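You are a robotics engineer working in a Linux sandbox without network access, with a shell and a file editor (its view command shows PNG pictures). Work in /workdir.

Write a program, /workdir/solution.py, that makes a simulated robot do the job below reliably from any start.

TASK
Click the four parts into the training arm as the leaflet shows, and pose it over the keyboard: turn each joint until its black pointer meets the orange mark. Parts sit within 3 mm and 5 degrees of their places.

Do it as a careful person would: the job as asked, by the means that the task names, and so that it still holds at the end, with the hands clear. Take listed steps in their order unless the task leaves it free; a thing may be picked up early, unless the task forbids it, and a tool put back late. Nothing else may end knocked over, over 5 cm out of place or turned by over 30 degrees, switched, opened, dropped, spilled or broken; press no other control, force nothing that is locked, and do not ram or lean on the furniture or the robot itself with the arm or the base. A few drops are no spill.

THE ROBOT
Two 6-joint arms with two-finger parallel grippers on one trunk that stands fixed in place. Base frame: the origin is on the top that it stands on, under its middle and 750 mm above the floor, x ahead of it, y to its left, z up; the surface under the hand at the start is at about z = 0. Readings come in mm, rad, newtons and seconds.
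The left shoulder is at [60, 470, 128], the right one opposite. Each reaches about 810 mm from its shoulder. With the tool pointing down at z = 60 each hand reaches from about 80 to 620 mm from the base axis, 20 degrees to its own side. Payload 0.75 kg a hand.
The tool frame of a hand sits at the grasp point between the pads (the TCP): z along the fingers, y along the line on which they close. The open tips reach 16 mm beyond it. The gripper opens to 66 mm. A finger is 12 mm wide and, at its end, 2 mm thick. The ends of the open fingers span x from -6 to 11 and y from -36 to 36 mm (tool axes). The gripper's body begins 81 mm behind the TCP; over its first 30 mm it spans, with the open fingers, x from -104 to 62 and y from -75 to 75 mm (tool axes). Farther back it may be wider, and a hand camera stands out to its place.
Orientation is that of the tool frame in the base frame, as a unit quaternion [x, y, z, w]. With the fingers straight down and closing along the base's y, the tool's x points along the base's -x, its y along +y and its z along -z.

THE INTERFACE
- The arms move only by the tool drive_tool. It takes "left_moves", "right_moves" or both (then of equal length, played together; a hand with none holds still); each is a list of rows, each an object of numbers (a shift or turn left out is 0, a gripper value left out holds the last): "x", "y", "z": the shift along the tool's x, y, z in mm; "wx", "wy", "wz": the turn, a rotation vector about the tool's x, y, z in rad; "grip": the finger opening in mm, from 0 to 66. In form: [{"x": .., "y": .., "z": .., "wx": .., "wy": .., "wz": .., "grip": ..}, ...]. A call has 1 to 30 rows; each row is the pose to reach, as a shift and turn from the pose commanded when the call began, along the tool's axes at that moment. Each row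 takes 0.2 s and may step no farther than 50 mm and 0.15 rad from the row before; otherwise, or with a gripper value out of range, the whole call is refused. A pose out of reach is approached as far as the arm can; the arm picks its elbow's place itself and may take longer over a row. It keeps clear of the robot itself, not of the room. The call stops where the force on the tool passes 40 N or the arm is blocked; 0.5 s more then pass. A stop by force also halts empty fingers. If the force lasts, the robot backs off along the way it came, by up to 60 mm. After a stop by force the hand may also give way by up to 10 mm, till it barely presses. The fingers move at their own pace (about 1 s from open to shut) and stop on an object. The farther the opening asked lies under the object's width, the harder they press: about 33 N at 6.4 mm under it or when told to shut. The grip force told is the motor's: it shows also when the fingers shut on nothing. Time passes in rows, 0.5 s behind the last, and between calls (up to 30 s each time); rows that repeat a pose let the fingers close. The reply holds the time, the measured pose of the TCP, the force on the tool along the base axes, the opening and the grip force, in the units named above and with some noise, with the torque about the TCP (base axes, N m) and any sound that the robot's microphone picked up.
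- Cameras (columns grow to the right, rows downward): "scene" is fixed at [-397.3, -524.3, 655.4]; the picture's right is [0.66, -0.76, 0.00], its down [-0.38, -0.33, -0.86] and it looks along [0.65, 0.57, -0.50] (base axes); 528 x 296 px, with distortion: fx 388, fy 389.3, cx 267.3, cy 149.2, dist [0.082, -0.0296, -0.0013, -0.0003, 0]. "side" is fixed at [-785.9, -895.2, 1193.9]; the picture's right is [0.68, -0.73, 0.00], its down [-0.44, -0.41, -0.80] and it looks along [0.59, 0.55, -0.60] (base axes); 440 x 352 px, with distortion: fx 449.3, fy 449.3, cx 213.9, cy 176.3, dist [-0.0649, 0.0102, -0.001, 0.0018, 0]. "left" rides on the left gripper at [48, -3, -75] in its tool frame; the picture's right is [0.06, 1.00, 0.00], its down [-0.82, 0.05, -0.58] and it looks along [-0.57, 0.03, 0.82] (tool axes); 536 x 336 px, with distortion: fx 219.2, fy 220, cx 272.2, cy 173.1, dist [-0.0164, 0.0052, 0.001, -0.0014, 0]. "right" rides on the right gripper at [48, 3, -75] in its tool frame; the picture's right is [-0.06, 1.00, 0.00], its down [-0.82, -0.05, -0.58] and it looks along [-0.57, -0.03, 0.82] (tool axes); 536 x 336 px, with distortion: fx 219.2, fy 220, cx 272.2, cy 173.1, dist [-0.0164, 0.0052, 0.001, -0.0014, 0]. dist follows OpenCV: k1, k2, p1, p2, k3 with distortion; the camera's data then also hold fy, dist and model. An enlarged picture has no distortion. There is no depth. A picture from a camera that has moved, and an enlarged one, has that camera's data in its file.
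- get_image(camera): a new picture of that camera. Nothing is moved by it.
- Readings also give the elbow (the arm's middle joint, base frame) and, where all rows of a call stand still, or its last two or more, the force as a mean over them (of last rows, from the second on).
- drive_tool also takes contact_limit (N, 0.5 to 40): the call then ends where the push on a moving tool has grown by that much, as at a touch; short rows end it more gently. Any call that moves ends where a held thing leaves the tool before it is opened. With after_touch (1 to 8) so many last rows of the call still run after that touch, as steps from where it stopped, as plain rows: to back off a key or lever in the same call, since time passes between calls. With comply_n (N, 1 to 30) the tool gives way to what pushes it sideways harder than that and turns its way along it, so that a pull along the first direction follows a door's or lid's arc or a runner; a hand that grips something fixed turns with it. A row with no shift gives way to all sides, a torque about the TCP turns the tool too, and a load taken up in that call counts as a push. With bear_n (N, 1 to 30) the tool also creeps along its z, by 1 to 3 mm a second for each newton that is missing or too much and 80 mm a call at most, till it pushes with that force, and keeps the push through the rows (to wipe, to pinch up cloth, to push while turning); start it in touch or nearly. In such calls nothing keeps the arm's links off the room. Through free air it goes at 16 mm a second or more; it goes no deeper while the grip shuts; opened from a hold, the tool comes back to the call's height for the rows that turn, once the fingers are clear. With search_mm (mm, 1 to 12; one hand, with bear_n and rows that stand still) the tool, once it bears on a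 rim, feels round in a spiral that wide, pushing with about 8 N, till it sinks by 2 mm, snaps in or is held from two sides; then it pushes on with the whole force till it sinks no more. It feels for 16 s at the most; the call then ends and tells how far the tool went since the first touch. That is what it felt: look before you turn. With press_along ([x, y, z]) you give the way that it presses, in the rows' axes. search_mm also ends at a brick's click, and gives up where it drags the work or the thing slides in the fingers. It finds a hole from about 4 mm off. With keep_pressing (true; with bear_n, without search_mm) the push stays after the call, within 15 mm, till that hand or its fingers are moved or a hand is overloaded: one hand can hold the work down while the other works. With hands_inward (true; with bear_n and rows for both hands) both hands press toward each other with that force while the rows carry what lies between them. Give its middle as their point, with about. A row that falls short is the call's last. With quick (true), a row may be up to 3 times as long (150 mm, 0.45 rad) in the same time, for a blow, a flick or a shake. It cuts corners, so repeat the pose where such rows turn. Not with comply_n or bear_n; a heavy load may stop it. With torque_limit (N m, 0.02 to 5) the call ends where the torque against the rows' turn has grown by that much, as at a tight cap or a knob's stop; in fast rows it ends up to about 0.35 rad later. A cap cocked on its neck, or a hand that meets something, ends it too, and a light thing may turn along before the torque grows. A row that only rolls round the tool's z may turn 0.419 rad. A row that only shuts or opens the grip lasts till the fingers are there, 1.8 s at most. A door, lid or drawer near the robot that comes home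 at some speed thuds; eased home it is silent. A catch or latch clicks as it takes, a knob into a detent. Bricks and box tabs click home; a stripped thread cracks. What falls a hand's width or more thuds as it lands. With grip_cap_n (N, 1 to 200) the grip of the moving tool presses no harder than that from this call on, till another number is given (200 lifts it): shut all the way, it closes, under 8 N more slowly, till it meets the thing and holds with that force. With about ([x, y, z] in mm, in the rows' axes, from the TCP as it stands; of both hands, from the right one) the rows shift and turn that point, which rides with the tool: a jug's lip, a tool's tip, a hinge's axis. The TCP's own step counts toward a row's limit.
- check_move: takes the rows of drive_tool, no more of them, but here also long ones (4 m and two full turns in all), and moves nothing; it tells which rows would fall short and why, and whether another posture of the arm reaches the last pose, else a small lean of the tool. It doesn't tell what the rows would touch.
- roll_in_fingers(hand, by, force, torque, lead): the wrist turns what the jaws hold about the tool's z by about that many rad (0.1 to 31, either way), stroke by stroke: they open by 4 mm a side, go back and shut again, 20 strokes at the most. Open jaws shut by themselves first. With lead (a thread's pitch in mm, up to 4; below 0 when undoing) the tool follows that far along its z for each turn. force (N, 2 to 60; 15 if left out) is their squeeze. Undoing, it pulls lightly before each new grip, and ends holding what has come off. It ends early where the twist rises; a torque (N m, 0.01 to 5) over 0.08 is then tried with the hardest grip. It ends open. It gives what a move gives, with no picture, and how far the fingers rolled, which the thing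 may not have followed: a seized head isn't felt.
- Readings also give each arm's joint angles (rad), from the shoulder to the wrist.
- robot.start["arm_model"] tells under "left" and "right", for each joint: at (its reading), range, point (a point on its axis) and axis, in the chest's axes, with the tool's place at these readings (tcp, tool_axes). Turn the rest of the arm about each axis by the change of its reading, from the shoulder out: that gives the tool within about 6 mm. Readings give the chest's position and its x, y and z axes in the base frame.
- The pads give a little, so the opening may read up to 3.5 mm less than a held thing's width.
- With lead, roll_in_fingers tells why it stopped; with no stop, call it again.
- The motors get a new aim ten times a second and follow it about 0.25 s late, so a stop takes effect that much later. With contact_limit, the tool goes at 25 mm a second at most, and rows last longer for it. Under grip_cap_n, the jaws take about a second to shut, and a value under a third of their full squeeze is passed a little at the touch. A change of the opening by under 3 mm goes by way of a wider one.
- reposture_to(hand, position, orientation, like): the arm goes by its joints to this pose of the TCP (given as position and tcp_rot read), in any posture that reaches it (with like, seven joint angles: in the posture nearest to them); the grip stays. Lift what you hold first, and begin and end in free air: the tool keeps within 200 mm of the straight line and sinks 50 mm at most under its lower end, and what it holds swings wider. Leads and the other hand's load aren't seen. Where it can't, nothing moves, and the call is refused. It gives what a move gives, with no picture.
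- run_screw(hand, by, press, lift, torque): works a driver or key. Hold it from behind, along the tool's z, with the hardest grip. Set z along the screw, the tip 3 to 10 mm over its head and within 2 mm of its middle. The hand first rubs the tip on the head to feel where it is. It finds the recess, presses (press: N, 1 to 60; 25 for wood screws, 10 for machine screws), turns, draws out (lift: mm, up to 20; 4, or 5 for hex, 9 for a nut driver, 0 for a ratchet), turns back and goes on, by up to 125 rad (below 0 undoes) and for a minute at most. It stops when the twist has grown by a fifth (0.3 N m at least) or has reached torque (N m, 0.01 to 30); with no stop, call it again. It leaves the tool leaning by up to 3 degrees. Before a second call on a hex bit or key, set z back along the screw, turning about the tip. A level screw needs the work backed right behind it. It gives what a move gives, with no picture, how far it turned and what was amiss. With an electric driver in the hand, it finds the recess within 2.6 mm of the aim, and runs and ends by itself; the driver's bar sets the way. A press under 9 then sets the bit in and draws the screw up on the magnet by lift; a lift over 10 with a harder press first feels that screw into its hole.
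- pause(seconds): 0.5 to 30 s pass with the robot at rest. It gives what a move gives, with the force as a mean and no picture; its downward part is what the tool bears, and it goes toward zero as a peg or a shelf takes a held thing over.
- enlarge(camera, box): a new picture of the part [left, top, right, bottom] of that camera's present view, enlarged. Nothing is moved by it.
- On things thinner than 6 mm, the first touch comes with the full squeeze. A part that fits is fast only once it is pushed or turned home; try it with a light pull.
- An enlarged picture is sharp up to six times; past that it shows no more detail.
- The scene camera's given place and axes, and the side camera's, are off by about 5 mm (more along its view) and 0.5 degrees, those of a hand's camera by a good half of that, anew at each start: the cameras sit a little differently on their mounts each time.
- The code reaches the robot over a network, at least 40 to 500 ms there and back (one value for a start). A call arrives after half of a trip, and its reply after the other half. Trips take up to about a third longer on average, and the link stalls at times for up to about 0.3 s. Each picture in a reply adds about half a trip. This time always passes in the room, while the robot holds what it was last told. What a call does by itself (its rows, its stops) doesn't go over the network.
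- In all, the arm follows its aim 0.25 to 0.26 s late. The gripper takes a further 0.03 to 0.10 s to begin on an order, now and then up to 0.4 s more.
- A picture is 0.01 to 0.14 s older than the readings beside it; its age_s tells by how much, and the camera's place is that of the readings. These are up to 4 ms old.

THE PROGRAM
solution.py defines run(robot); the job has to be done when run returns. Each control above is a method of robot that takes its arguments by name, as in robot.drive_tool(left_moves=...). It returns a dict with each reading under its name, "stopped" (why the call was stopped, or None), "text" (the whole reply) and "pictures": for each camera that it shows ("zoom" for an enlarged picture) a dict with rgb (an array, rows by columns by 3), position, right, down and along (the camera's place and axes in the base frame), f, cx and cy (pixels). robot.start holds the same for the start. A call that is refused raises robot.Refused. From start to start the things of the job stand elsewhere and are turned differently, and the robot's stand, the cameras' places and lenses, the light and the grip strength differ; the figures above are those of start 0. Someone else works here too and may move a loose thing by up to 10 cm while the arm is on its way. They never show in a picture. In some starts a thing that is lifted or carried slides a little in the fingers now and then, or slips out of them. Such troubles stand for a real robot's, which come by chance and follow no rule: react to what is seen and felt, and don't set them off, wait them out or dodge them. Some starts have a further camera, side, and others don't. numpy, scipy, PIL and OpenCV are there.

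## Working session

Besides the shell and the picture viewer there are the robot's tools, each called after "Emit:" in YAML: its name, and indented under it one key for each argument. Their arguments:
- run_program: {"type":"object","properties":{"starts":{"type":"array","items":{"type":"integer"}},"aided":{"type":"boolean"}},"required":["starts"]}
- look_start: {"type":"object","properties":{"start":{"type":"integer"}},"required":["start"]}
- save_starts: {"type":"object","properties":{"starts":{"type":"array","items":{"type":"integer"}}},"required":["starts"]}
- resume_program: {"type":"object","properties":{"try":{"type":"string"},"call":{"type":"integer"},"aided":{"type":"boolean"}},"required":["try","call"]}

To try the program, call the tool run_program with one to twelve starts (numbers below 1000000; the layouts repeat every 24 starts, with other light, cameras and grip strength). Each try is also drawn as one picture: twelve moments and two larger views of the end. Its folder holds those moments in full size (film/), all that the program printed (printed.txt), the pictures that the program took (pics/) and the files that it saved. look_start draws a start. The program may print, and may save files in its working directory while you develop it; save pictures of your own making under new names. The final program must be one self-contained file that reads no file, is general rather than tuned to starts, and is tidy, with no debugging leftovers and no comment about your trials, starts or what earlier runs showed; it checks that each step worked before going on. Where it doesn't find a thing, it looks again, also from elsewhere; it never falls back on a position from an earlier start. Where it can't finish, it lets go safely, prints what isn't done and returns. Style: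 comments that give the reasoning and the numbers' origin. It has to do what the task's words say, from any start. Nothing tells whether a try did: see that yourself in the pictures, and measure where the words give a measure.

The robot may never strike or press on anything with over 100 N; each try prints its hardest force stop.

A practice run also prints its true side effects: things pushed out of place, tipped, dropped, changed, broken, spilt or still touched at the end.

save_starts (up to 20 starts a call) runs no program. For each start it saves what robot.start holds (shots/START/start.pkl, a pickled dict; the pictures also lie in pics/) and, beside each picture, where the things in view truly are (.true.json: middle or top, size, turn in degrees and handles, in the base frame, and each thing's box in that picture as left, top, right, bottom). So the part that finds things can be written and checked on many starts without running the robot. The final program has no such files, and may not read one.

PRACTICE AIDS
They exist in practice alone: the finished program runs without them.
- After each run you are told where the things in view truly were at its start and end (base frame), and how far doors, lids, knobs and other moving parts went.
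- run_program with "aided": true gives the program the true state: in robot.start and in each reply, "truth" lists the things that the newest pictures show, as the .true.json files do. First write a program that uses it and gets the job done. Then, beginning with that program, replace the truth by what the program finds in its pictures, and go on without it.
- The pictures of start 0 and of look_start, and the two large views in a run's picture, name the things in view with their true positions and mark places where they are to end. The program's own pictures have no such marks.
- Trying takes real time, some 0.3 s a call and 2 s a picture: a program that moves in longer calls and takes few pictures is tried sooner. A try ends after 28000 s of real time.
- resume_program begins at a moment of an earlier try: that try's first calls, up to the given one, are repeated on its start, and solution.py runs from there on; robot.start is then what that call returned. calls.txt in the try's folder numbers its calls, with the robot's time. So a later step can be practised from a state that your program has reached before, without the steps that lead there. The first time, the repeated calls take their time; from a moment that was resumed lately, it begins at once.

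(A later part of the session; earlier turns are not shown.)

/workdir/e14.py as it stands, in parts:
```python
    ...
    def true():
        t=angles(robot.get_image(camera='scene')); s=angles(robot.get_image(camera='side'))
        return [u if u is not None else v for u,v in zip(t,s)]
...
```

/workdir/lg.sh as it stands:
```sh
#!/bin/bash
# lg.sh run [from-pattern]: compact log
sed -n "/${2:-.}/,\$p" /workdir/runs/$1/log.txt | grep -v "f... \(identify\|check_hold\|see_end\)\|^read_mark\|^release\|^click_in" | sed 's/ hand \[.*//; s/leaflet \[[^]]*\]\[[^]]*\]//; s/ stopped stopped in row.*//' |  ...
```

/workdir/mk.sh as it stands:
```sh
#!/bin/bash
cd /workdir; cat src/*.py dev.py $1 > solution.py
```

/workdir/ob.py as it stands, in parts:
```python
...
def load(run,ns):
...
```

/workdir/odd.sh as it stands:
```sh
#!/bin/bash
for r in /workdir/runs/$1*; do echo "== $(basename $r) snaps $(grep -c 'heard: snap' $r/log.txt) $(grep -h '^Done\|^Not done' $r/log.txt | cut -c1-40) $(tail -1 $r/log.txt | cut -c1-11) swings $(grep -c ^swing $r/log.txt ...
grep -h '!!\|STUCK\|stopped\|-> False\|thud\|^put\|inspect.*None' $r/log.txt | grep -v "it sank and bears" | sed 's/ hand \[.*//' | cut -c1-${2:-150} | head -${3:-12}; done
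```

```bash
cd /workdir && ./mk.sh && python3 -c "import ast;ast.parse(open('solution.py').read())" && nproc && free -g && df -h /workdir | tail -1 && du -sh runs
```

```text
2
               total        used        free      shared  buff/cache   available
Mem:               3           0           3           0           0           3
Swap:              0           0           0
/dev/vda        252G  3.3G   78G   4% /
1.8G	runs
```

Emit:
run_program:
  starts: [2,28,5,6,10,11,21,8]
  aided: true

```text
start 2: the program ran to its end; ended at 1209 s after 488 calls; force stops 0; side effects: none; picture: runs/043_start2/film.png
truly, at the start (base frame, mm): battery pack middle [109.0, -31.0, 18.0], turned 110.0 degrees; radio receiver middle [359.0, 228.0, 25.0], turned -42.0 degrees; signal lamp middle [347.0, 166.0, 16.0], turned 80.0 degrees; stylus middle [330.0, 55.0, 63.0], turned 0.0 degrees; usb stick middle [372.0, -190.0, 154.0], turned -178.0 degrees; left mouse button middle [322.0, -44.0, 23.0], slid to -0.0 (shut 0.0, open 1.0); training arm wrist middle [192.0, 348.0, 145.0], turned to -45.0 degrees (shut -75.0, open 75.0); scroll wheel middle [325.0, -59.0, 22.0], turned to -0.0 degrees (shut 0.0, open 360.0); right mouse button middle [318.0, -73.0, 23.0], slid to -0.0 (shut 0.0, open 1.0); training arm elbow middle [192.0, 274.0, 166.0], turned to 45.0 degrees (shut -75.0, open 45.0); mouse middle [295.0, -55.0, 18.0], turned -98.0 degrees; training arm shoulder middle [192.0, 210.0, 196.0], turned to 0.0 degrees (shut -30.0, open 75.0); arm kit rack middle [230.0, 55.0, 40.0], turned 0.0 degrees; disc tray middle [450.0, -214.0, 262.0], slid to 0.0 (shut 0.0, open 130.0); keypad point key middle [469.0, 21.0, 20.0], slid to -0.0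 (shut 0.0, open 4.0); keypad enter key middle [479.0, 2.0, 21.0], slid to -0.0 (shut 0.0, open 4.0)
truly, at the end (base frame, mm): battery pack middle [120.0, 246.0, 32.0], turned -90.0 degrees; radio receiver middle [120.0, 168.0, 39.0], turned -91.0 degrees; signal lamp middle [466.0, 283.0, 143.0], turned 14.0 degrees; stylus middle [492.0, 290.0, 119.0], turned 115.0 degrees; training arm elbow middle [385.0, 261.0, 137.0], turned to -44.5 degrees (shut -75.0, open 45.0); training arm leaflet middle [259.0, -281.0, 115.0], turned -88.0 degrees; training arm wrist middle [464.0, 282.0, 127.0], turned to -14.7 degrees (shut -75.0, open 75.0); training arm shoulder middle [273.0, 232.0, 147.0], turned to 61.0 degrees (shut -30.0, open 75.0); usb stick middle [372.0, -190.0, 154.0], turned -178.0 degrees; disc tray middle [450.0, -214.0, 262.0], slid to 0.0 (shut 0.0, open 130.0); blank disc middle [275.0, -550.0, 10.0], turned -90.0 degrees; disc holder middle [275.0, -550.0, 10.0], turned -90.0 degrees; left system key middle [460.0, 380.0, 20.0], slid to -0.0 (shut 0.0, open 4.0); left alt key middle [461.0, 356.0, 20.0], slid to -0.0 (shut 0.0, open 4.0); left control key middle [460.0, 406.0, 20.0], slid to -0.0 (shut 0.0, open 4.0); letter z key middle [480.0, 369.0, 22.0], slid to -0.0 (shut 0.0, open 4.0)
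truly, parts that move: left mouse button slides from 0 (shut) to 1 (open) mm: -0 at the start, -0 to -0 on the way, -0 at the end; training arm wrist turns from -75 (shut) to 75 (open) degrees: -45 at the start, -45.4 to -14.7 on the way, -14.7 at the end; scroll wheel turns from 0 (shut) to 360 (open) degrees: -0 at the start, -0 to -0 on the way, -0 at the end; right mouse button slides from 0 (shut) to 1 (open) mm: -0 at the start, -0 to -0 on the way, -0 at the end; training arm elbow turns from -75 (shut) to 45 (open) degrees: 45 at the start, -44.8 to 45 on the way, -44.5 at the end; training arm shoulder turns from -30 (shut) to 75 (open) degrees: 0 at the start, 0 to 61 on the way, 61 at the end; disc tray slides from 0 (shut) to 130 (open) mm: 0 at the start, 0 to 0 on the way, 0 at the end; keypad point key slides from 0 (shut) to 4 (open) mm: -0 at the start, -0 to -0 on the way, -0 at the end

start 28: the program ran to its end; ended at 134 s after 55 calls; force stops 0; side effects: none; picture: runs/043_start28/film.png
truly, at the start (base frame, mm): battery pack middle [191.0, -65.0, 18.0], turned -166.0 degrees; radio receiver middle [386.0, 176.0, 25.0], turned -140.0 degrees; signal lamp middle [279.0, 171.0, 16.0], turned -91.0 degrees; stylus middle [326.0, 38.0, 63.0], turned -4.0 degrees; training arm shoulder middle [192.0, 210.0, 196.0], turned to 0.0 degrees (shut -30.0, open 75.0); usb stick middle [372.0, -192.0, 154.0], turned -177.0 degrees; training arm elbow middle [192.0, 274.0, 166.0], turned to 45.0 degrees (shut -75.0, open 45.0); eject button middle [388.0, -222.0, 255.0], slid to -0.0 (shut 0.0, open 1.0); left mouse button middle [322.0, -44.0, 23.0], slid to -0.0 (shut 0.0, open 1.0); scroll wheel middle [325.0, -59.0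, 22.0], turned to -0.0 degrees (shut 0.0, open 360.0); right mouse button middle [318.0, -73.0, 23.0], slid to -0.0 (shut 0.0, open 1.0); disc tray middle [451.0, -214.0, 262.0], slid to 0.0 (shut 0.0, open 130.0); mouse middle [295.0, -55.0, 18.0], turned -98.0 degrees; training arm wrist middle [192.0, 348.0, 145.0], turned to -45.0 degrees (shut -75.0, open 75.0); keypad point key middle [469.0, 21.0, 20.0], slid to -0.0 (shut 0.0, open 4.0); keypad enter key middle [479.0, 2.0, 21.0], slid to -0.0 (shut 0.0, open 4.0)
truly, at the end (base frame, mm): battery pack middle [191.0, -65.0, 18.0], turned -166.0 degrees; radio receiver middle [386.0, 176.0, 25.0], turned -140.0 degrees; signal lamp middle [279.0, 171.0, 16.0], turned -91.0 degrees; stylus middle [326.0, 38.0, 63.0], turned -4.0 degrees; training arm wrist middle [192.0, 348.0, 145.0], turned to -45.0 degrees (shut -75.0, open 75.0); training arm elbow middle [192.0, 274.0, 166.0], turned to 45.0 degrees (shut -75.0, open 45.0); training arm shoulder middle [192.0, 210.0, 196.0], turned to 0.0 degrees (shut -30.0, open 75.0); training arm leaflet middle [265.0, -285.0, 115.0], turned -90.0 degrees; eject button middle [388.0, -222.0, 255.0], slid to -0.0 (shut 0.0, open 1.0); usb stick middle [372.0, -192.0, 154.0], turned -177.0 degrees; training arm turret middle [192.0, 210.0, 68.0], turned to 90.0 degrees (shut -45.0, open 135.0); usb stick middle [330.0, -441.0, 8.0], turned -22.0 degrees; disc tray middle [451.0, -214.0, 262.0], slid to 0.0 (shut 0.0, open 130.0); blank disc middle [275.0, -550.0, 10.0], turned -90.0 degrees; fan lead middle [285.0, 512.0, 20.0]; fan lead middle [237.0, 561.0, 13.0]
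truly, parts that move: training arm shoulder turns from -30 (shut) to 75 (open) degrees: 0 at the start, 0 to 0 on the way, 0 at the end; training arm elbow turns from -75 (shut) to 45 (open) degrees: 45 at the start, 45 to 45 on the way, 45 at the end; eject button slides from 0 (shut) to 1 (open) mm: -0 at the start, -0 to -0 on the way, -0 at the end; left mouse button slides from 0 (shut) to 1 (open) mm: -0 at the start, -0 to -0 on the way, -0 at the end; scroll wheel turns from 0 (shut) to 360 (open) degrees: -0 at the start, -0 to -0 on the way, -0 at the end; right mouse button slides from 0 (shut) to 1 (open) mm: -0 at the start, -0 to -0 on the way, -0 at the end; disc tray slides from 0 (shut) to 130 (open) mm: 0 at the start, 0 to 0 on the way, 0 at the end; training arm wrist turns from -75 (shut) to 75 (open) degrees: -45 at the start, -45 to -45 on the way, -45 at the end

start 5: the program ran to its end; ended at 1159 s after 501 calls; force stops 0; side effects: none; picture: runs/043_start5/film.png
truly, at the start (base frame, mm): battery pack middle [158.0, 72.0, 25.0], turned -5.0 degrees; radio receiver middle [198.0, -23.0, 25.0], turned 128.0 degrees; signal lamp middle [389.0, -41.0, 16.0], turned 128.0 degrees; stylus middle [340.0, 57.0, 63.0], turned -5.0 degrees; usb stick middle [372.0, -192.0, 154.0], turned -177.0 degrees; disc tray middle [451.0, -214.0, 262.0], slid to 0.0 (shut 0.0, open 130.0); right mouse button middle [318.0, -73.0, 23.0], slid to -0.0 (shut 0.0, open 1.0); scroll wheel middle [325.0, -59.0, 22.0], turned to -0.0 degrees (shut 0.0, open 360.0); left mouse button middle [322.0, -44.0, 23.0], slid to -0.0 (shut 0.0, open 1.0); mouse middle [295.0, -55.0, 18.0], turned -98.0 degrees; training arm elbow middle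 [192.0, 274.0, 166.0], turned to 45.0 degrees (shut -75.0, open 45.0); training arm shoulder middle [192.0, 210.0, 196.0], turned to 0.0 degrees (shut -30.0, open 75.0); training arm wrist middle [192.0, 348.0, 145.0], turned to -45.0 degrees (shut -75.0, open 75.0); space key middle [462.0, 290.0, 20.0], slid to -0.0 (shut 0.0, open 4.0); letter b key middle [481.0, 292.0, 22.0], slid to -0.0 (shut 0.0, open 4.0); letter n key middle [482.0, 273.0, 22.0], slid to -0.0 (shut 0.0, open 4.0)
truly, at the end (base frame, mm): battery pack middle [120.0, 246.0, 33.0], turned -90.0 degrees; radio receiver middle [120.0, 168.0, 39.0], turned 91.0 degrees; signal lamp middle [465.0, 284.0, 144.0], turned -75.0 degrees; stylus middle [492.0, 291.0, 121.0], turned -156.0 degrees; training arm wrist middle [464.0, 284.0, 128.0], turned to -14.8 degrees (shut -75.0, open 75.0); training arm elbow middle [385.0, 263.0, 138.0], turned to -44.4 degrees (shut -75.0, open 45.0); training arm shoulder middle [273.0, 232.0, 147.0], turned to 60.7 degrees (shut -30.0, open 75.0); training arm leaflet middle [265.0, -285.0, 115.0], turned -90.0 degrees; left alt key middle [461.0, 356.0, 20.0], slid to -0.0 (shut 0.0, open 4.0); letter x key middle [480.0, 350.0, 22.0], slid to -0.0 (shut 0.0, open 4.0); letter z key middle [480.0, 369.0, 22.0], slid to -0.0 (shut 0.0, open 4.0); left system key middle [460.0, 380.0, 20.0], slid to -0.0 (shut 0.0, open 4.0); letter c key middle [481.0, 331.0, 22.0], slid to -0.0 (shut 0.0, open 4.0); letter s key middle [499.0, 360.0, 23.0], slid to -0.0 (shut 0.0, open 4.0); letter d key middle [499.0, 340.0, 23.0], slid to -0.0 (shut 0.0, open 4.0); letter v key middle [481.0, 311.0, 22.0], slid to -0.0 (shut 0.0, open 4.0)
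truly, parts that move: disc tray slides from 0 (shut) to 130 (open) mm: 0 at the start, 0 to 0 on the way, 0 at the end; right mouse button slides from 0 (shut) to 1 (open) mm: -0 at the start, -0 to -0 on the way, -0 at the end; scroll wheel turns from 0 (shut) to 360 (open) degrees: -0 at the start, -0 to -0 on the way, -0 at the end; left mouse button slides from 0 (shut) to 1 (open) mm: -0 at the start, -0 to -0 on the way, -0 at the end; training arm elbow turns from -75 (shut) to 45 (open) degrees: 45 at the start, -44.4 to 45 on the way, -44.4 at the end; training arm shoulder turns from -30 (shut) to 75 (open) degrees: 0 at the start, -0.4 to 60.7 on the way, 60.7 at the end; training arm wrist turns from -75 (shut) to 75 (open) degrees: -45 at the start, -45.4 to -14.8 on the way, -14.8 at the end; space key slides from 0 (shut) to 4 (open) mm: -0 at the start, -0 to -0 on the way, -0 at the end

start 6: the program ran to its end; ended at 801 s after 394 calls; force stops 0; side effects: none; picture: runs/043_start6/film.png
truly, at the start (base frame, mm): battery pack middle [114.0, -48.0, 18.0], turned -50.0 degrees; radio receiver middle [386.0, 34.0, 25.0], turned -119.0 degrees; signal lamp middle [335.0, 118.0, 16.0], turned -100.0 degrees; stylus middle [320.0, 43.0, 63.0], turned -1.0 degrees; usb stick middle [372.0, -192.0, 154.0], turned -177.0 degrees; training arm elbow middle [192.0, 274.0, 166.0], turned to 45.0 degrees (shut -75.0, open 45.0); training arm shoulder middle [192.0, 210.0, 196.0], turned to 0.0 degrees (shut -30.0, open 75.0); disc tray middle [451.0, -214.0, 262.0], slid to 0.0 (shut 0.0, open 130.0); scroll wheel middle [325.0, -59.0, 22.0], turned to -0.0 degrees (shut 0.0, open 360.0); right mouse button middle [318.0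, -73.0, 23.0], slid to -0.0 (shut 0.0, open 1.0); left mouse button middle [322.0, -44.0, 23.0], slid to -0.0 (shut 0.0, open 1.0); training arm wrist middle [192.0, 348.0, 145.0], turned to -45.0 degrees (shut -75.0, open 75.0); mouse middle [295.0, -55.0, 18.0], turned -98.0 degrees; keypad enter key middle [479.0, 2.0, 21.0], slid to -0.0 (shut 0.0, open 4.0); keypad point key middle [469.0, 21.0, 20.0], slid to -0.0 (shut 0.0, open 4.0); keypad three key middle [488.0, 21.0, 22.0], slid to -0.0 (shut 0.0, open 4.0)
truly, at the end (base frame, mm): battery pack middle [120.0, 246.0, 32.0], turned 90.0 degrees; radio receiver middle [120.0, 168.0, 39.0], turned -91.0 degrees; signal lamp middle [465.0, 283.0, 146.0], turned -166.0 degrees; stylus middle [492.0, 291.0, 123.0], turned -173.0 degrees; training arm wrist middle [464.0, 283.0, 130.0], turned to -14.9 degrees (shut -75.0, open 75.0); training arm elbow middle [385.0, 262.0, 140.0], turned to -44.5 degrees (shut -75.0, open 45.0); training arm shoulder middle [273.0, 232.0, 147.0], turned to 60.4 degrees (shut -30.0, open 75.0); training arm leaflet middle [265.0, -285.0, 115.0], turned -90.0 degrees; left alt key middle [461.0, 356.0, 20.0], slid to -0.0 (shut 0.0, open 4.0); letter x key middle [480.0, 350.0, 22.0], slid to -0.0 (shut 0.0, open 4.0); letter z key middle [480.0, 369.0, 22.0], slid to -0.0 (shut 0.0, open 4.0); letter c key middle [481.0, 331.0, 22.0], slid to -0.0 (shut 0.0, open 4.0); left system key middle [460.0, 380.0, 20.0], slid to -0.0 (shut 0.0, open 4.0); letter s key middle [499.0, 360.0, 23.0], slid to -0.0 (shut 0.0, open 4.0); letter d key middle [499.0, 340.0, 23.0], slid to -0.0 (shut 0.0, open 4.0); letter v key middle [481.0, 311.0, 22.0], slid to -0.0 (shut 0.0, open 4.0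)
truly, parts that move: training arm elbow turns from -75 (shut) to 45 (open) degrees: 45 at the start, -45 to 45 on the way, -44.5 at the end; training arm shoulder turns from -30 (shut) to 75 (open) degrees: 0 at the start, 0 to 60.4 on the way, 60.4 at the end; disc tray slides from 0 (shut) to 130 (open) mm: 0 at the start, 0 to 0 on the way, 0 at the end; scroll wheel turns from 0 (shut) to 360 (open) degrees: -0 at the start, -0 to -0 on the way, -0 at the end; right mouse button slides from 0 (shut) to 1 (open) mm: -0 at the start, -0 to -0 on the way, -0 at the end; left mouse button slides from 0 (shut) to 1 (open) mm: -0 at the start, -0 to -0 on the way, -0 at the end; training arm wrist turns from -75 (shut) to 75 (open) degrees: -45 at the start, -45.4 to -14.9 on the way, -14.9 at the end; keypad enter key slides from 0 (shut) to 4 (open) mm: -0 at the start, -0 to -0 on the way, -0 at the end

start 10: the program ran to its end; ended at 564 s after 176 calls; force stops 0; side effects: none; picture: runs/043_start10/film.png
truly, at the start (base frame, mm): battery pack middle [67.0, -70.0, 18.0], turned 112.0 degrees; radio receiver middle [303.0, 183.0, 25.0], turned 33.0 degrees; signal lamp middle [383.0, 19.0, 16.0], turned 159.0 degrees; stylus middle [297.0, 51.0, 63.0], turned 4.0 degrees; usb stick middle [372.0, -192.0, 154.0], turned -177.0 degrees; disc tray middle [451.0, -214.0, 262.0], slid to 0.0 (shut 0.0, open 130.0); right mouse button middle [318.0, -73.0, 23.0], slid to -0.0 (shut 0.0, open 1.0); scroll wheel middle [325.0, -59.0, 22.0], turned to -0.0 degrees (shut 0.0, open 360.0); left mouse button middle [322.0, -44.0, 23.0], slid to -0.0 (shut 0.0, open 1.0); training arm shoulder middle [192.0, 210.0, 196.0], turned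 to 0.0 degrees (shut -30.0, open 75.0); mouse middle [295.0, -55.0, 18.0], turned -98.0 degrees; training arm elbow middle [192.0, 274.0, 166.0], turned to 45.0 degrees (shut -75.0, open 45.0); training arm wrist middle [192.0, 348.0, 145.0], turned to -45.0 degrees (shut -75.0, open 75.0); keypad enter key middle [479.0, 2.0, 21.0], slid to -0.0 (shut 0.0, open 4.0); keypad point key middle [469.0, 21.0, 20.0], slid to -0.0 (shut 0.0, open 4.0); keypad three key middle [488.0, 21.0, 22.0], slid to -0.0 (shut 0.0, open 4.0)
truly, at the end (base frame, mm): battery pack middle [16.0, -110.0, 18.0], turned 110.0 degrees; radio receiver middle [120.0, 168.0, 39.0], turned -90.0 degrees; signal lamp middle [383.0, 19.0, 16.0], turned 159.0 degrees; stylus middle [297.0, 51.0, 63.0], turned 4.0 degrees; training arm leaflet middle [265.0, -285.0, 115.0], turned -90.0 degrees; training arm shoulder middle [192.0, 210.0, 196.0], turned to 0.0 degrees (shut -30.0, open 75.0); usb stick middle [372.0, -192.0, 154.0], turned -177.0 degrees; usb stick middle [330.0, -441.0, 8.0], turned -22.0 degrees; blank disc middle [275.0, -550.0, 10.0], turned -90.0 degrees; disc tray middle [451.0, -214.0, 262.0], slid to 0.0 (shut 0.0, open 130.0); disc holder middle [275.0, -550.0, 10.0], turned -90.0 degrees; training arm elbow middle [192.0, 274.0, 166.0], turned to 45.0 degrees (shut -75.0, open 45.0); twenty-four volt fan middle [425.0, -480.0, 13.0], turned -71.0 degrees; twenty-four volt fan rotor middle [425.0, -480.0, 11.0], turned to -0.0 degrees (shut 0.0, open 360.0); insulating tape middle [265.0, -655.0, 10.0], turned -90.0 degrees; training arm turret middle [192.0, 210.0, 68.0], turned to 90.0 degrees (shut -45.0, open 135.0)
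truly, parts that move: disc tray slides from 0 (shut) to 130 (open) mm: 0 at the start, 0 to 0 on the way, 0 at the end; right mouse button slides from 0 (shut) to 1 (open) mm: -0 at the start, -0 to -0 on the way, -0 at the end; scroll wheel turns from 0 (shut) to 360 (open) degrees: -0 at the start, -0 to -0 on the way, -0 at the end; left mouse button slides from 0 (shut) to 1 (open) mm: -0 at the start, -0 to -0 on the way, -0 at the end; training arm shoulder turns from -30 (shut) to 75 (open) degrees: 0 at the start, 0 to 0 on the way, 0 at the end; training arm elbow turns from -75 (shut) to 45 (open) degrees: 45 at the start, 45 to 45 on the way, 45 at the end; training arm wrist turns from -75 (shut) to 75 (open) degrees: -45 at the start, -45 to -45 on the way, -45 at the end; keypad enter key slides from 0 (shut) to 4 (open) mm: -0 at the start, -0 to -0 on the way, -0 at the end

start 11: the program ran to its end; ended at 705 s after 255 calls; force stops 0; side effects: none; picture: runs/043_start11/film.png
truly, at the start (base frame, mm): battery pack middle [145.0, 52.0, 25.0], turned 2.0 degrees; radio receiver middle [204.0, -57.0, 25.0], turned 159.0 degrees; signal lamp middle [288.0, 222.0, 16.0], turned 69.0 degrees; stylus middle [327.0, 58.0, 63.0], turned 2.0 degrees; usb stick middle [372.0, -192.0, 154.0], turned -177.0 degrees; training arm wrist middle [192.0, 348.0, 145.0], turned to -45.0 degrees (shut -75.0, open 75.0); training arm elbow middle [192.0, 274.0, 166.0], turned to 45.0 degrees (shut -75.0, open 45.0); left mouse button middle [322.0, -44.0, 23.0], slid to -0.0 (shut 0.0, open 1.0); training arm shoulder middle [192.0, 210.0, 196.0], turned to 0.0 degrees (shut -30.0, open 75.0); scroll wheel middle [325.0, -59.0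, 22.0], turned to -0.0 degrees (shut 0.0, open 360.0); right mouse button middle [318.0, -73.0, 23.0], slid to -0.0 (shut 0.0, open 1.0); mouse middle [295.0, -55.0, 18.0], turned -98.0 degrees; disc tray middle [451.0, -214.0, 262.0], slid to 0.0 (shut 0.0, open 130.0); arm kit rack middle [227.0, 55.0, 40.0], turned 2.0 degrees; keypad point key middle [469.0, 21.0, 20.0], slid to -0.0 (shut 0.0, open 4.0); keypad enter key middle [479.0, 2.0, 21.0], slid to -0.0 (shut 0.0, open 4.0)
truly, at the end (base frame, mm): battery pack middle [120.0, 246.0, 32.0], turned -90.0 degrees; radio receiver middle [120.0, 168.0, 39.0], turned -90.0 degrees; signal lamp middle [288.0, 222.0, 16.0], turned 69.0 degrees; stylus middle [326.0, 58.0, 63.0], turned 0.0 degrees; training arm leaflet middle [260.0, -277.0, 115.0], turned -88.0 degrees; usb stick middle [329.0, -433.0, 8.0], turned -21.0 degrees; blank disc middle [275.0, -550.0, 10.0], turned -90.0 degrees; disc tray middle [451.0, -214.0, 262.0], slid to 0.0 (shut 0.0, open 130.0); disc holder middle [275.0, -550.0, 10.0], turned -90.0 degrees; training arm shoulder middle [272.0, 232.0, 148.0], turned to 60.0 degrees (shut -30.0, open 75.0); training arm elbow middle [385.0, 262.0, 141.0], turned to -44.8 degrees (shut -75.0, open 45.0); twenty-four volt fan middle [425.0, -480.0, 13.0], turned -71.0 degrees; twenty-four volt fan rotor middle [425.0, -480.0, 11.0], turned to -0.0 degrees (shut 0.0, open 360.0); insulating tape middle [265.0, -655.0, 10.0], turned -90.0 degrees; training arm wrist middle [464.0, 283.0, 134.0], turned to -16.5 degrees (shut -75.0, open 75.0); twelve volt fan middle [398.0, -610.0, 13.0], turned -94.0 degrees
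truly, parts that move: training arm wrist turns from -75 (shut) to 75 (open) degrees: -45 at the start, -45.4 to -16.5 on the way, -16.5 at the end; training arm elbow turns from -75 (shut) to 45 (open) degrees: 45 at the start, -45 to 45 on the way, -44.8 at the end; left mouse button slides from 0 (shut) to 1 (open) mm: -0 at the start, -0 to -0 on the way, -0 at the end; training arm shoulder turns from -30 (shut) to 75 (open) degrees: 0 at the start, 0 to 60.4 on the way, 60 at the end; scroll wheel turns from 0 (shut) to 360 (open) degrees: -0 at the start, -0 to -0 on the way, -0 at the end; right mouse button slides from 0 (shut) to 1 (open) mm: -0 at the start, -0 to -0 on the way, -0 at the end; disc tray slides from 0 (shut) to 130 (open) mm: 0 at the start, 0 to 0 on the way, 0 at the end; keypad point key slides from 0 (shut) to 4 (open) mm: -0 at the start, -0 to -0 on the way, -0 at the end

start 21: the program ran to its end; ended at 788 s after 296 calls; force stops 0; side effects: none; picture: runs/043_start21/film.png
truly, at the start (base frame, mm): battery pack middle [195.0, -35.0, 18.0], turned -91.0 degrees; radio receiver middle [222.0, 52.0, 32.0], turned 12.0 degrees; signal lamp middle [272.0, 4.0, 10.0], turned 5.0 degrees; stylus middle [328.0, 74.0, 63.0], turned 12.0 degrees; usb stick middle [372.0, -191.0, 154.0], turned -178.0 degrees; training arm shoulder middle [192.0, 210.0, 196.0], turned to 0.0 degrees (shut -30.0, open 75.0); training arm elbow middle [192.0, 274.0, 166.0], turned to 45.0 degrees (shut -75.0, open 45.0); left mouse button middle [322.0, -44.0, 23.0], slid to -0.0 (shut 0.0, open 1.0); scroll wheel middle [325.0, -59.0, 22.0], turned to -0.0 degrees (shut 0.0, open 360.0); right mouse button middle [318.0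, -73.0, 23.0], slid to -0.0 (shut 0.0, open 1.0); disc tray middle [450.0, -214.0, 262.0], slid to 0.1 (shut 0.0, open 130.0); mouse middle [295.0, -55.0, 18.0], turned -98.0 degrees; training arm wrist middle [192.0, 348.0, 145.0], turned to -45.0 degrees (shut -75.0, open 75.0); keypad point key middle [469.0, 21.0, 20.0], slid to -0.0 (shut 0.0, open 4.0); keypad enter key middle [479.0, 2.0, 21.0], slid to -0.0 (shut 0.0, open 4.0); keypad zero key middle [468.0, 49.0, 20.0], slid to -0.0 (shut 0.0, open 4.0)
truly, at the end (base frame, mm): battery pack middle [120.0, 246.0, 32.0], turned -90.0 degrees; radio receiver middle [120.0, 168.0, 39.0], turned -90.0 degrees; signal lamp middle [282.0, 391.0, 10.0], turned -57.0 degrees; stylus middle [327.0, 77.0, 63.0], turned 11.0 degrees; training arm leaflet middle [265.0, -285.0, 115.0], turned -90.0 degrees; usb stick middle [372.0, -191.0, 154.0], turned -178.0 degrees; usb stick middle [330.0, -441.0, 8.0], turned -22.0 degrees; blank disc middle [275.0, -550.0, 10.0], turned -90.0 degrees; disc tray middle [450.0, -214.0, 262.0], slid to 0.1 (shut 0.0, open 130.0); disc holder middle [275.0, -550.0, 10.0], turned -90.0 degrees; training arm shoulder middle [272.0, 231.0, 148.0], turned to 60.0 degrees (shut -30.0, open 75.0); training arm elbow middle [385.0, 261.0, 141.0], turned to -44.8 degrees (shut -75.0, open 45.0); twenty-four volt fan middle [425.0, -480.0, 13.0], turned -71.0 degrees; twenty-four volt fan rotor middle [425.0, -480.0, 11.0], turned to -0.0 degrees (shut 0.0, open 360.0); insulating tape middle [265.0, -655.0, 10.0], turned -90.0 degrees; training arm wrist middle [464.0, 282.0, 134.0], turned to -15.9 degrees (shut -75.0, open 75.0)
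truly, parts that move: training arm shoulder turns from -30 (shut) to 75 (open) degrees: 0 at the start, 0 to 60.5 on the way, 60 at the end; training arm elbow turns from -75 (shut) to 45 (open) degrees: 45 at the start, -45.1 to 45 on the way, -44.8 at the end; left mouse button slides from 0 (shut) to 1 (open) mm: -0 at the start, -0 to -0 on the way, -0 at the end; scroll wheel turns from 0 (shut) to 360 (open) degrees: -0 at the start, -0 to -0 on the way, -0 at the end; right mouse button slides from 0 (shut) to 1 (open) mm: -0 at the start, -0 to -0 on the way, -0 at the end; disc tray slides from 0 (shut) to 130 (open) mm: 0.1 at the start, 0.1 to 0.1 on the way, 0.1 at the end; training arm wrist turns from -75 (shut) to 75 (open) degrees: -45 at the start, -45.2 to -15.9 on the way, -15.9 at the end; keypad point key slides from 0 (shut) to 4 (open) mm: -0 at the start, -0 to -0 on the way, -0 at the end

start 8: the program ran to its end; ended at 954 s after 467 calls; force stops 0; side effects: none; picture: runs/043_start8/film.png
truly, at the start (base frame, mm): battery pack middle [119.0, -82.0, 18.0], turned -171.0 degrees; radio receiver middle [378.0, 101.0, 25.0], turned -152.0 degrees; signal lamp middle [283.0, 99.0, 16.0], turned 115.0 degrees; stylus middle [305.0, 28.0, 63.0], turned 2.0 degrees; training arm elbow middle [192.0, 224.0, 166.0], turned to 45.0 degrees (shut -75.0, open 45.0); training arm shoulder middle [192.0, 160.0, 196.0], turned to 0.0 degrees (shut -30.0, open 75.0); training arm wrist middle [192.0, 298.0, 145.0], turned to -45.0 degrees (shut -75.0, open 75.0); left mouse button middle [322.0, -94.0, 23.0], slid to -0.0 (shut 0.0, open 1.0); scroll wheel middle [325.0, -109.0, 22.0], turned to -0.0 degrees (shut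 0.0, open 360.0); right mouse button middle [318.0, -123.0, 23.0], slid to -0.0 (shut 0.0, open 1.0); mouse middle [295.0, -105.0, 18.0], turned -98.0 degrees; usb stick middle [372.0, -242.0, 154.0], turned -177.0 degrees; arm kit rack middle [205.0, 24.0, 40.0], turned 2.0 degrees; training arm turret middle [192.0, 160.0, 68.0], turned to 90.0 degrees (shut -45.0, open 135.0); eject button middle [388.0, -272.0, 255.0], slid to -0.0 (shut 0.0, open 1.0); space key middle [462.0, 240.0, 20.0], slid to -0.0 (shut 0.0, open 4.0)
truly, at the end (base frame, mm): battery pack middle [120.0, 196.0, 32.0], turned 90.0 degrees; radio receiver middle [120.0, 118.0, 39.0], turned -89.0 degrees; signal lamp middle [465.0, 234.0, 146.0], turned 15.0 degrees; stylus middle [492.0, 241.0, 123.0], turned -174.0 degrees; training arm elbow middle [385.0, 212.0, 139.0], turned to -44.5 degrees (shut -75.0, open 45.0); training arm leaflet middle [265.0, -335.0, 115.0], turned -90.0 degrees; eject button middle [388.0, -272.0, 255.0], slid to -0.0 (shut 0.0, open 1.0); training arm wrist middle [464.0, 234.0, 130.0], turned to -14.9 degrees (shut -75.0, open 75.0); training arm shoulder middle [273.0, 182.0, 147.0], turned to 60.4 degrees (shut -30.0, open 75.0); disc tray middle [451.0, -264.0, 262.0], slid to 0.0 (shut 0.0, open 130.0); usb stick middle [278.0, -471.0, 8.0], turned -114.0 degrees; usb stick middle [330.0, -491.0, 8.0], turned -22.0 degrees; left system key middle [460.0, 330.0, 20.0], slid to -0.0 (shut 0.0, open 4.0); left alt key middle [461.0, 306.0, 20.0], slid to -0.0 (shut 0.0, open 4.0); left control key middle [460.0, 356.0, 20.0], slid to -0.0 (shut 0.0, open 4.0); letter z key middle [480.0, 319.0, 22.0], slid to -0.0 (shut 0.0, open 4.0)
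truly, parts that move: training arm elbow turns from -75 (shut) to 45 (open) degrees: 45 at the start, -44.9 to 45 on the way, -44.5 at the end; training arm shoulder turns from -30 (shut) to 75 (open) degrees: 0 at the start, 0 to 60.4 on the way, 60.4 at the end; training arm wrist turns from -75 (shut) to 75 (open) degrees: -45 at the start, -45.5 to -14.9 on the way, -14.9 at the end; left mouse button slides from 0 (shut) to 1 (open) mm: -0 at the start, -0 to -0 on the way, -0 at the end; scroll wheel turns from 0 (shut) to 360 (open) degrees: -0 at the start, -0 to -0 on the way, -0 at the end; right mouse button slides from 0 (shut) to 1 (open) mm: -0 at the start, -0 to -0 on the way, -0 at the end; training arm turret turns from -45 (shut) to 135 (open) degrees: 90 at the start, 14.9 to 90.5 on the way, 15.2 at the end; eject button slides from 0 (shut) to 1 (open) mm: -0 at the start, -0 to -0 on the way, -0 at the end
```

```bash
cd /workdir && ./odd.sh 043 220 16
```

```text
== 043_start10 snaps 1 Not done: clicking in the battery pack;  real 629 s  swings 0 surveys 2
pick(battery, 56) c117-122 t312 -> False
identify(battery, [ 62.6 -70.2  17.8]) c122-126 t319 -> False [ 62.9 -70.1  -0.2] y111.9 t1.0 | pack [16.0, -110.0, 18.0][110.0, 0]
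plan(battery) c152-152 t395 STUCK there is no room to take the battery pack
plan(battery) c154-154 t412 STUCK there is no room to take the battery pack
plan(battery) c156-156 t426 STUCK there is no room to take the battery pack
plan(battery) c158-158 t440 STUCK there is no room to take the battery pack
plan(battery) c160-160 t454 STUCK there is no room to take the battery pack
   !! c162 short 31 mm 0.0 deg; q0 [-1.35, 0.87, 0.3, -0.66, 1.89, 1.29] goal [-1.35, 0.87, 0.2, -0.68, 1.97, 1.22] now [-1.35, 0.88, 0.3, -0.66, 1.89, 1.29] 
plan(battery) c162-162 t468 STUCK there is no room to take the battery pack
plan(battery) c164-164 t483 STUCK there is no room to take the battery pack
plan(battery) c166-166 t499 STUCK there is no room to take the battery pack
plan(battery) c168-168 t515 STUCK there is no room to take the battery pack
plan(battery) c170-170 t531 STUCK there is no room to take the battery pack
plan(battery) c172-172 t546 STUCK there is no room to take the battery pack
click_in(battery) c117-174 t561 STUCK there is no room to take the battery pack
== 043_start11 snaps 2 Not done: clicking in the signal lamp; b real 716 s  swings 4 surveys 1
   !! c50 short 62 mm 23.7 deg; q0 [-0.92, 0.21, 1.22, -0.35, 1.83, 1.89] goal [-0.4, -1.05, 1.9, -0.17, 1.93, 1.17] now [0.46, -0.91, 1.67, -0.59, 2.17, 2.14] 
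   !! c100 short 21 mm 2.5 deg; q0 [-1.35, 0.69, 1.19, 0.17, 1.16, 2.09] goal [-1.36, 0.63, 1.08, 0.16, 1.33, 2.11] now [-1.35, 0.66, 1.09, 0.16, 1.34, 2.11] 
plan(signal) c229-229 t570 STUCK there is no room to take the signal lamp
plan(signal) c231-231 t584 STUCK there is no room to take the signal lamp
plan(signal) c233-233 t597 STUCK there is no room to take the signal lamp
plan(signal) c235-235 t610 STUCK there is no room to take the signal lamp
plan(signal) c237-237 t621 STUCK there is no room to take the signal lamp
plan(signal) c239-239 t632 STUCK there is no room to take the signal lamp
plan(signal) c241-241 t643 STUCK there is no room to take the signal lamp
plan(signal) c243-243 t653 STUCK there is no room to take the signal lamp
plan(signal) c245-245 t662 STUCK there is no room to take the signal lamp
plan(signal) c247-247 t673 STUCK there is no room to take the signal lamp
plan(signal) c249-249 t683 STUCK there is no room to take the signal lamp
plan(signal) c251-251 t693 STUCK there is no room to take the signal lamp
click_in(signal) c229-253 t703 STUCK there is no room to take the signal lamp
== 043_start2 snaps 4 Done. real 1056 s swings 4 surveys 1
press_in(battery, [0. 0. 0.] y180.0 t0.0) c135-170 t488 STUCK the battery pack doesn't click in
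put([120.9 -29.    0.1] y110.6 t1.1) c172-183 t520 -> None
== 043_start21 snaps 2 Not done: clicking in the signal lamp; b real 785 s  swings 4 surveys 1
put([304.7 399.7   9.6] y-57.4 t88.7) c255-265 t644 -> None
plan(signal) c272-272 t661 STUCK there is no room to take the signal lamp
plan(signal) c274-274 t674 STUCK there is no room to take the signal lamp
plan(signal) c276-276 t686 STUCK there is no room to take the signal lamp
plan(signal) c278-278 t698 STUCK there is no room to take the signal lamp
plan(signal) c280-280 t710 STUCK there is no room to take the signal lamp
plan(signal) c282-282 t722 STUCK there is no room to take the signal lamp
plan(signal) c284-284 t732 STUCK there is no room to take the signal lamp
plan(signal) c286-286 t743 STUCK there is no room to take the signal lamp
plan(signal) c288-288 t754 STUCK there is no room to take the signal lamp
plan(signal) c290-290 t765 STUCK there is no room to take the signal lamp
plan(signal) c292-292 t776 STUCK there is no room to take the signal lamp
   !! c294 short 34 mm 0.4 deg; q0 [0.47, -0.35, 1.31, -0.78, 2.15, 1.33] goal [0.47, -0.26, 1.09, -0.85, 2.25, 1.21] now [0.47, -0.34, 1.3, -0.77, 2.15, 1.32] 
click_in(signal) c242-294 t785 STUCK there is no room to take the signal lamp
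   !! c296 short 34 mm 0.3 deg; q0 [0.47, -0.34, 1.3, -0.77, 2.16, 1.33] goal [0.47, -0.26, 1.07, -0.85, 2.25, 1.2] now [0.47, -0.34, 1.29, -0.77, 2.15, 1.32] 
== 043_start28 snaps 0 Not done: finding the parts; clicking in real 143 s  swings 0 surveys 1
   !! c51 short 63 mm 23.9 deg; q0 [-0.92, 0.21, 1.24, -0.35, 1.82, 1.9] goal [-0.36, -1.05, 1.91, -0.18, 1.93, 1.2] now [0.51, -0.9, 1.69, -0.6, 2.18, 2.19] 
survey() c37-53 t129 STUCK the rack isn't to be seen
== 043_start5 snaps 4 Done. real 1011 s swings 4 surveys 2
   ** t306.0 stopped stopped in row 13 (left hand): the held thing left the tool; the commanded pose is now the measured one
pick(radio, 67) c89-100 t306 STUCK the left arm was stopped: stopped in row 13 (left hand): the held thing left the tool; the commanded pose is now the measured one
put([304.4 380.4   0. ] y0.0 t0.0) c281-296 t718 -> None
pick(signal, 73) c303-308 t750 -> False
identify(signal, [302.2 382.2  18.5]) c308-312 t760 -> False [302.4 382.3   0.5] y-3.5 t0.6 | lamp [249.0, 402.0, 16.0][86.0, 0]
== 043_start6 snaps 4 Done. real 752 s  swings 4 surveys 1
== 043_start8 snaps 4 Done. real 901 s  swings 4 surveys 1
   !! c132 short 21 mm 2.4 deg; q0 [-1.45, 0.83, 0.92, -0.0, 1.38, -0.03] goal [-1.45, 0.8, 0.75, -0.0, 1.58, -0.04] now [-1.45, 0.82, 0.78, -0.0, 1.57, -0.04] 
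put([346.  310.4   0. ] y180.0 t0.0) c133-142 t359 -> None
   ** t414.1 stopped stopped in row 11 (left hand): the held thing left the tool; the commanded pose is now the measured one
pick(battery, 65) c152-164 t414 STUCK the left arm was stopped: stopped in row 11 (left hand): the held thing left the tool; the commanded pose is now the measured one
```

```bash
cd /workdir && python3 - <<'E'
import glob,json
for s in sorted(int(p.split('/')[1]) for p in glob.glob('shots/*')):
    T={}
    for f in glob.glob('shots/%d/pics/*.true.json'%s):
        for t in json.load(open(f))['things']:
            if 'leaflet' in t['name'] or 'turret' in t['name']: T[t['name']]=(t['centre'],t.get('yaw'))
    print(s,T)
E
```

```text
0 {}
1 {}
2 {}
3 {}
5 {}
6 {}
7 {}
8 {'training arm turret': ([192.0, 160.0, 68.0], None)}
9 {}
10 {}
11 {}
12 {}
14 {}
15 {}
16 {}
17 {}
18 {}
19 {}
20 {}
21 {}
22 {}
23 {}
28 {}
```

```bash
cd /workdir && ./lg.sh 043_start28 . 200 | tail -30; ./lg.sh 043_start11 . 200 | sed -n 1,60p; ls runs/043_start28 | head -80
```

```text
  slab ([ 81. 162.   0.] y-24.0 t0.0, 0.22)
  slab ([165. 222.   0.] y0.0 t0.0, 0.38)
  slab ([156. 219.   0.] y-3.0 t0.0, 0.31)
  slab ([159. 207.   0.] y0.0 t0.0, 0.27)
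  f001 calibrate 0.76 [175.36, 212.83, 1.11] [1, 2, 3, 4]
rough_angles((., ., ., .)) c14-14 t29 -> (90.00, 0.00, 45.00, -45.00) 
  f002 fit_angles 0.69 [89.5, -0.83, 45.66, -44.73] [1, 2, 3, 4]
  f003 calibrate 0.81 [175.73, 212.67, 0.62, 89.93, -0.29, 45.22, -44.38] [1, 2, 3, 4]
  f004 calibrate 0.83 [174.87, 212.1, 0.28, 90.14, 0.1, 44.78, -44.71] [5, 6, 7, 8]
  f005 calibrate 0.81 [174.91, 211.89, 0.42, 89.94, -0.07, 44.72, -44.24] [9, 10, 11, 12]
get_bearings() c2-37 t92 -> None [174.9 211.9   0. ] y0.4 t0.0 [ 89.9  -0.1  44.7 -44.2] marks [ 15.  60. -45. -15.] | shoulder [0.0] elbow [45.0] wrist [-45.0]  turret [90.0] arm [170.0, 210.0, 13.0]
   !! c51 short 63 mm 23.9 deg; q0 [-0.92, 0.21, 1.24, -0.35, 1.82, 1.9] goal [-0.36, -1.05, 1.91, -0.18, 1.93, 1.2] now [0.51, -0.9, 1.69, -0.6, 2.18, 2.19] 
  slab ([234.  48.   0.] y-3.0 t0.0, 0.19)
survey() c37-53 t129 STUCK the rack isn't to be seen
Not done: finding the parts; clicking in the radio receiver; clicking in the battery pack; turning the turret; turning the shoulder; turning the elbow; turning the wrist; clicking in the signal lamp; 
free_hand() c53-55 t134 -> None
real 143 s pack [191.0, -65.0, 18.0][-166.0, 0] receiver [386.0, 176.0, 25.0][-140.0, 0] lamp [279.0, 171.0, 16.0][-91.0, 0] stylus [326.0, 38.0, 63.0][-4.0, 0] shoulder [0.0] elbow [45.0] wrist [-45.
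  slab ([141. 132.   0.] y-21.0 t0.0, 0.20)
  slab ([168. 219.   0.] y3.0 t0.0, 0.38)
  slab ([165. 219.   0.] y0.0 t0.0, 0.32)
  slab ([168. 207.   0.] y0.0 t0.0, 0.28)
  f001 calibrate 0.78 [176.62, 210.54, 0.55] [1, 2, 3, 4]
rough_angles((., ., ., .)) c14-14 t30 -> (90.00, 0.00, 45.00, -45.00) 
  f002 fit_angles 0.72 [89.96, -0.72, 45.76, -44.72] [1, 2, 3, 4]
  f003 calibrate 0.83 [175.78, 211.06, 0.23, 89.88, -0.25, 45.2, -44.94] [1, 2, 3, 4]
  f004 calibrate 0.84 [176.4, 211.09, 0.25, 90.11, 0.34, 45.0, -45.28] [5, 6, 7, 8]
  f005 calibrate 0.83 [176.24, 211.22, 0.4, 89.99, -0.18, 44.89, -44.43] [9, 10, 11, 12]
get_bearings() c2-36 t95 -> None [176.2 211.2   0. ] y0.4 t0.0 [ 90.   -0.2  44.9 -44.4] marks [ 15.  60. -45. -15.] | wrist [-45.0] elbow [45.0] shoulder [0.0] turret [90.0]  arm [170.0, 210.0, 13.0]
   !! c50 short 62 mm 23.7 deg; q0 [-0.92, 0.21, 1.22, -0.35, 1.83, 1.89] goal [-0.4, -1.05, 1.9, -0.17, 1.93, 1.17] now [0.46, -0.91, 1.67, -0.59, 2.17, 2.14] 
  slab ([234.  57.   0.] y3.0 t0.0, 0.43)
  f006 survey 0.93 [-1.24, -0.89, -0.03, -0.0, -0.01, -0.86] [15, 16, 17, 18]
survey() c36-52 t137 -> None [232.8  56.   -0. ] y2.1 t0.0
likely_places(stylus) c52-52 t137 -> ([333.  60.  95.], [390.  57.  20.], [144.  45.  20.], [144. 147.  95.]) 
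identify(stylus, [333.  60.  95.]) c52-61 t171 -> True [334.2  59.7  19.6] y54.2 t0.1 | stylus [327.0, 58.0, 63.0][2.0, 0]
likely_places(signal) c61-61 t171 -> ([294. 225.  20.]) 
identify(signal, [294. 225.  20.]) c61-69 t197 -> True [293.6 224.1  -0. ] y74.5 t0.6 | lamp [288.0, 222.0, 16.0][69.0, 0]
likely_places(radio) c69-69 t197 -> ([210. -54.  20.]) 
identify(radio, [210. -54.  20.]) c69-78 t224 -> True [211.4 -55.1  -0.4] y159.5 t0.3 | receiver [204.0, -57.0, 25.0][159.0, 0]
likely_places(battery) c78-78 t224 -> ([156.  66.  35.], [231. -54.  20.], [201. -63.  35.], [57. 12. 20.]) 
identify(battery, [156.  66.  35.]) c78-87 t258 -> True [152.   52.6   6.5] y2.2 t1.7 | pack [145.0, 52.0, 25.0][2.0, 0]
plan(radio) c87-87 t258 -> (364, None)
  f031 pick 0.85 [-0.88, -0.4, 0.13, 0.06, 0.02, -0.18] [31]
   !! c100 short 21 mm 2.5 deg; q0 [-1.35, 0.69, 1.19, 0.17, 1.16, 2.09] goal [-1.36, 0.63, 1.08, 0.16, 1.33, 2.11] now [-1.35, 0.66, 1.09, 0.16, 1.34, 2.11] 
check_hold() c100-101 t290 -> None [ 0.2  0.  29.5] y179.7 t170.1
pick(radio, 364) c87-101 t290 -> True
check_hold() c103-104 t298 -> None [-0.1  0.  29.5] y179.9 t169.8
   ** t307.6 heard: snap
   ** t307.6
press_in(radio, [0. 0. 0.] y180.0 t0.0) c101-111 t311 -> None
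  f036 inspect 0.94 [0.43, 0.25, -0.02, -0.25, -0.18, -0.11] [34, 35]
inspect(radio) c111-117 t327 -> -0.02
plan(battery) c117-117 t327 -> (65, None)
  f037 pick 0.78 [0.25, -0.68, -0.25, 0.06, 0.02, 0.09] [36]
check_hold() c128-129 t351 -> None [-6.7 -0.2 31.6] y90.4 t159.8
pick(battery, 65) c117-129 t351 -> True
check_hold() c131-132 t359 -> None [-6.1 -0.1 31.6] y90.4 t160.8
   ** t369.2 heard: snap
   ** t369.2
press_in(battery, [0. 0. 0.] y180.0 t0.0) c129-138 t373 -> None
  f042 inspect 0.82 [-0.58, 0.09, 0.62, -0.76, 1.37, -0.13] [39, 40]
inspect(battery) c138-144 t389 -> 0.62
   ** t408.8 heard: click, click, click, click
   ** t410.2 heard: click
swing(.., [ 15.   -0.2  44.9 -44.4]) c144-159 t420 -> None
  f043 fit_angles 0.71 [15.05, 0.86, 45.0, -44.1] [41, 42]
see_arm() c159-165 t438 -> None [ 15.    0.9  45.  -44.1] | wrist [-44.9] elbow [45.0] shoulder [0.6] turret [15.3]  arm [170.0, 210.0, 13.0][-90.0, 0]
   ** t456.1 heard: click, click, click, click
   ** t458.3 heard: click, click
swing(.., [ 15.   60.  -14.1 -44.1]) c165-181 t468 -> None
  f044 fit_angles 0.80 [15.22, 60.45, -15.24, -44.07] [43, 44]
see_arm() c181-187 t482 -> None [ 15.2  60.4 -15.2 -44.1] | wrist [-44.6] elbow [-15.2] shoulder [60.4] turret [15.0]  arm [170.0, 210.0, 13.0][-90.0, 0]
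   ** t501.2 heard: click
   ** t503.0 heard: click
swing(.., [ 15.   60.  -45.  -44.1]) c187-203 t512 -> None
  f045 fit_angles 0.80 [15.1, 59.67, -44.41, -44.32] [45, 46]
see_arm() c203-208 t522 -> None [ 15.1  59.7 -44.4 -44.3] | wrist [-44.8] elbow [-45.0] shoulder [59.7] turret [15.2]  arm [170.0, 210.0, 13.0][-90.0, 0]
   ** t543.9 heard: click
calls.txt
f001_calibrate.jpg
f002_fit_angles.jpg
f003_calibrate.jpg
f004_calibrate.jpg
f005_calibrate.jpg
film
film.png
log.txt
p001.pkl
p002.pkl
p003.pkl
p004.pkl
p005.pkl
p006.pkl
p007.pkl
p008.pkl
p009.pkl
p010.pkl
p011.pkl
p012.pkl
p013.pkl
p014.pkl
p015.pkl
p016.pkl
p017.pkl
p018.pkl
pics
printed.txt
solution.py
```

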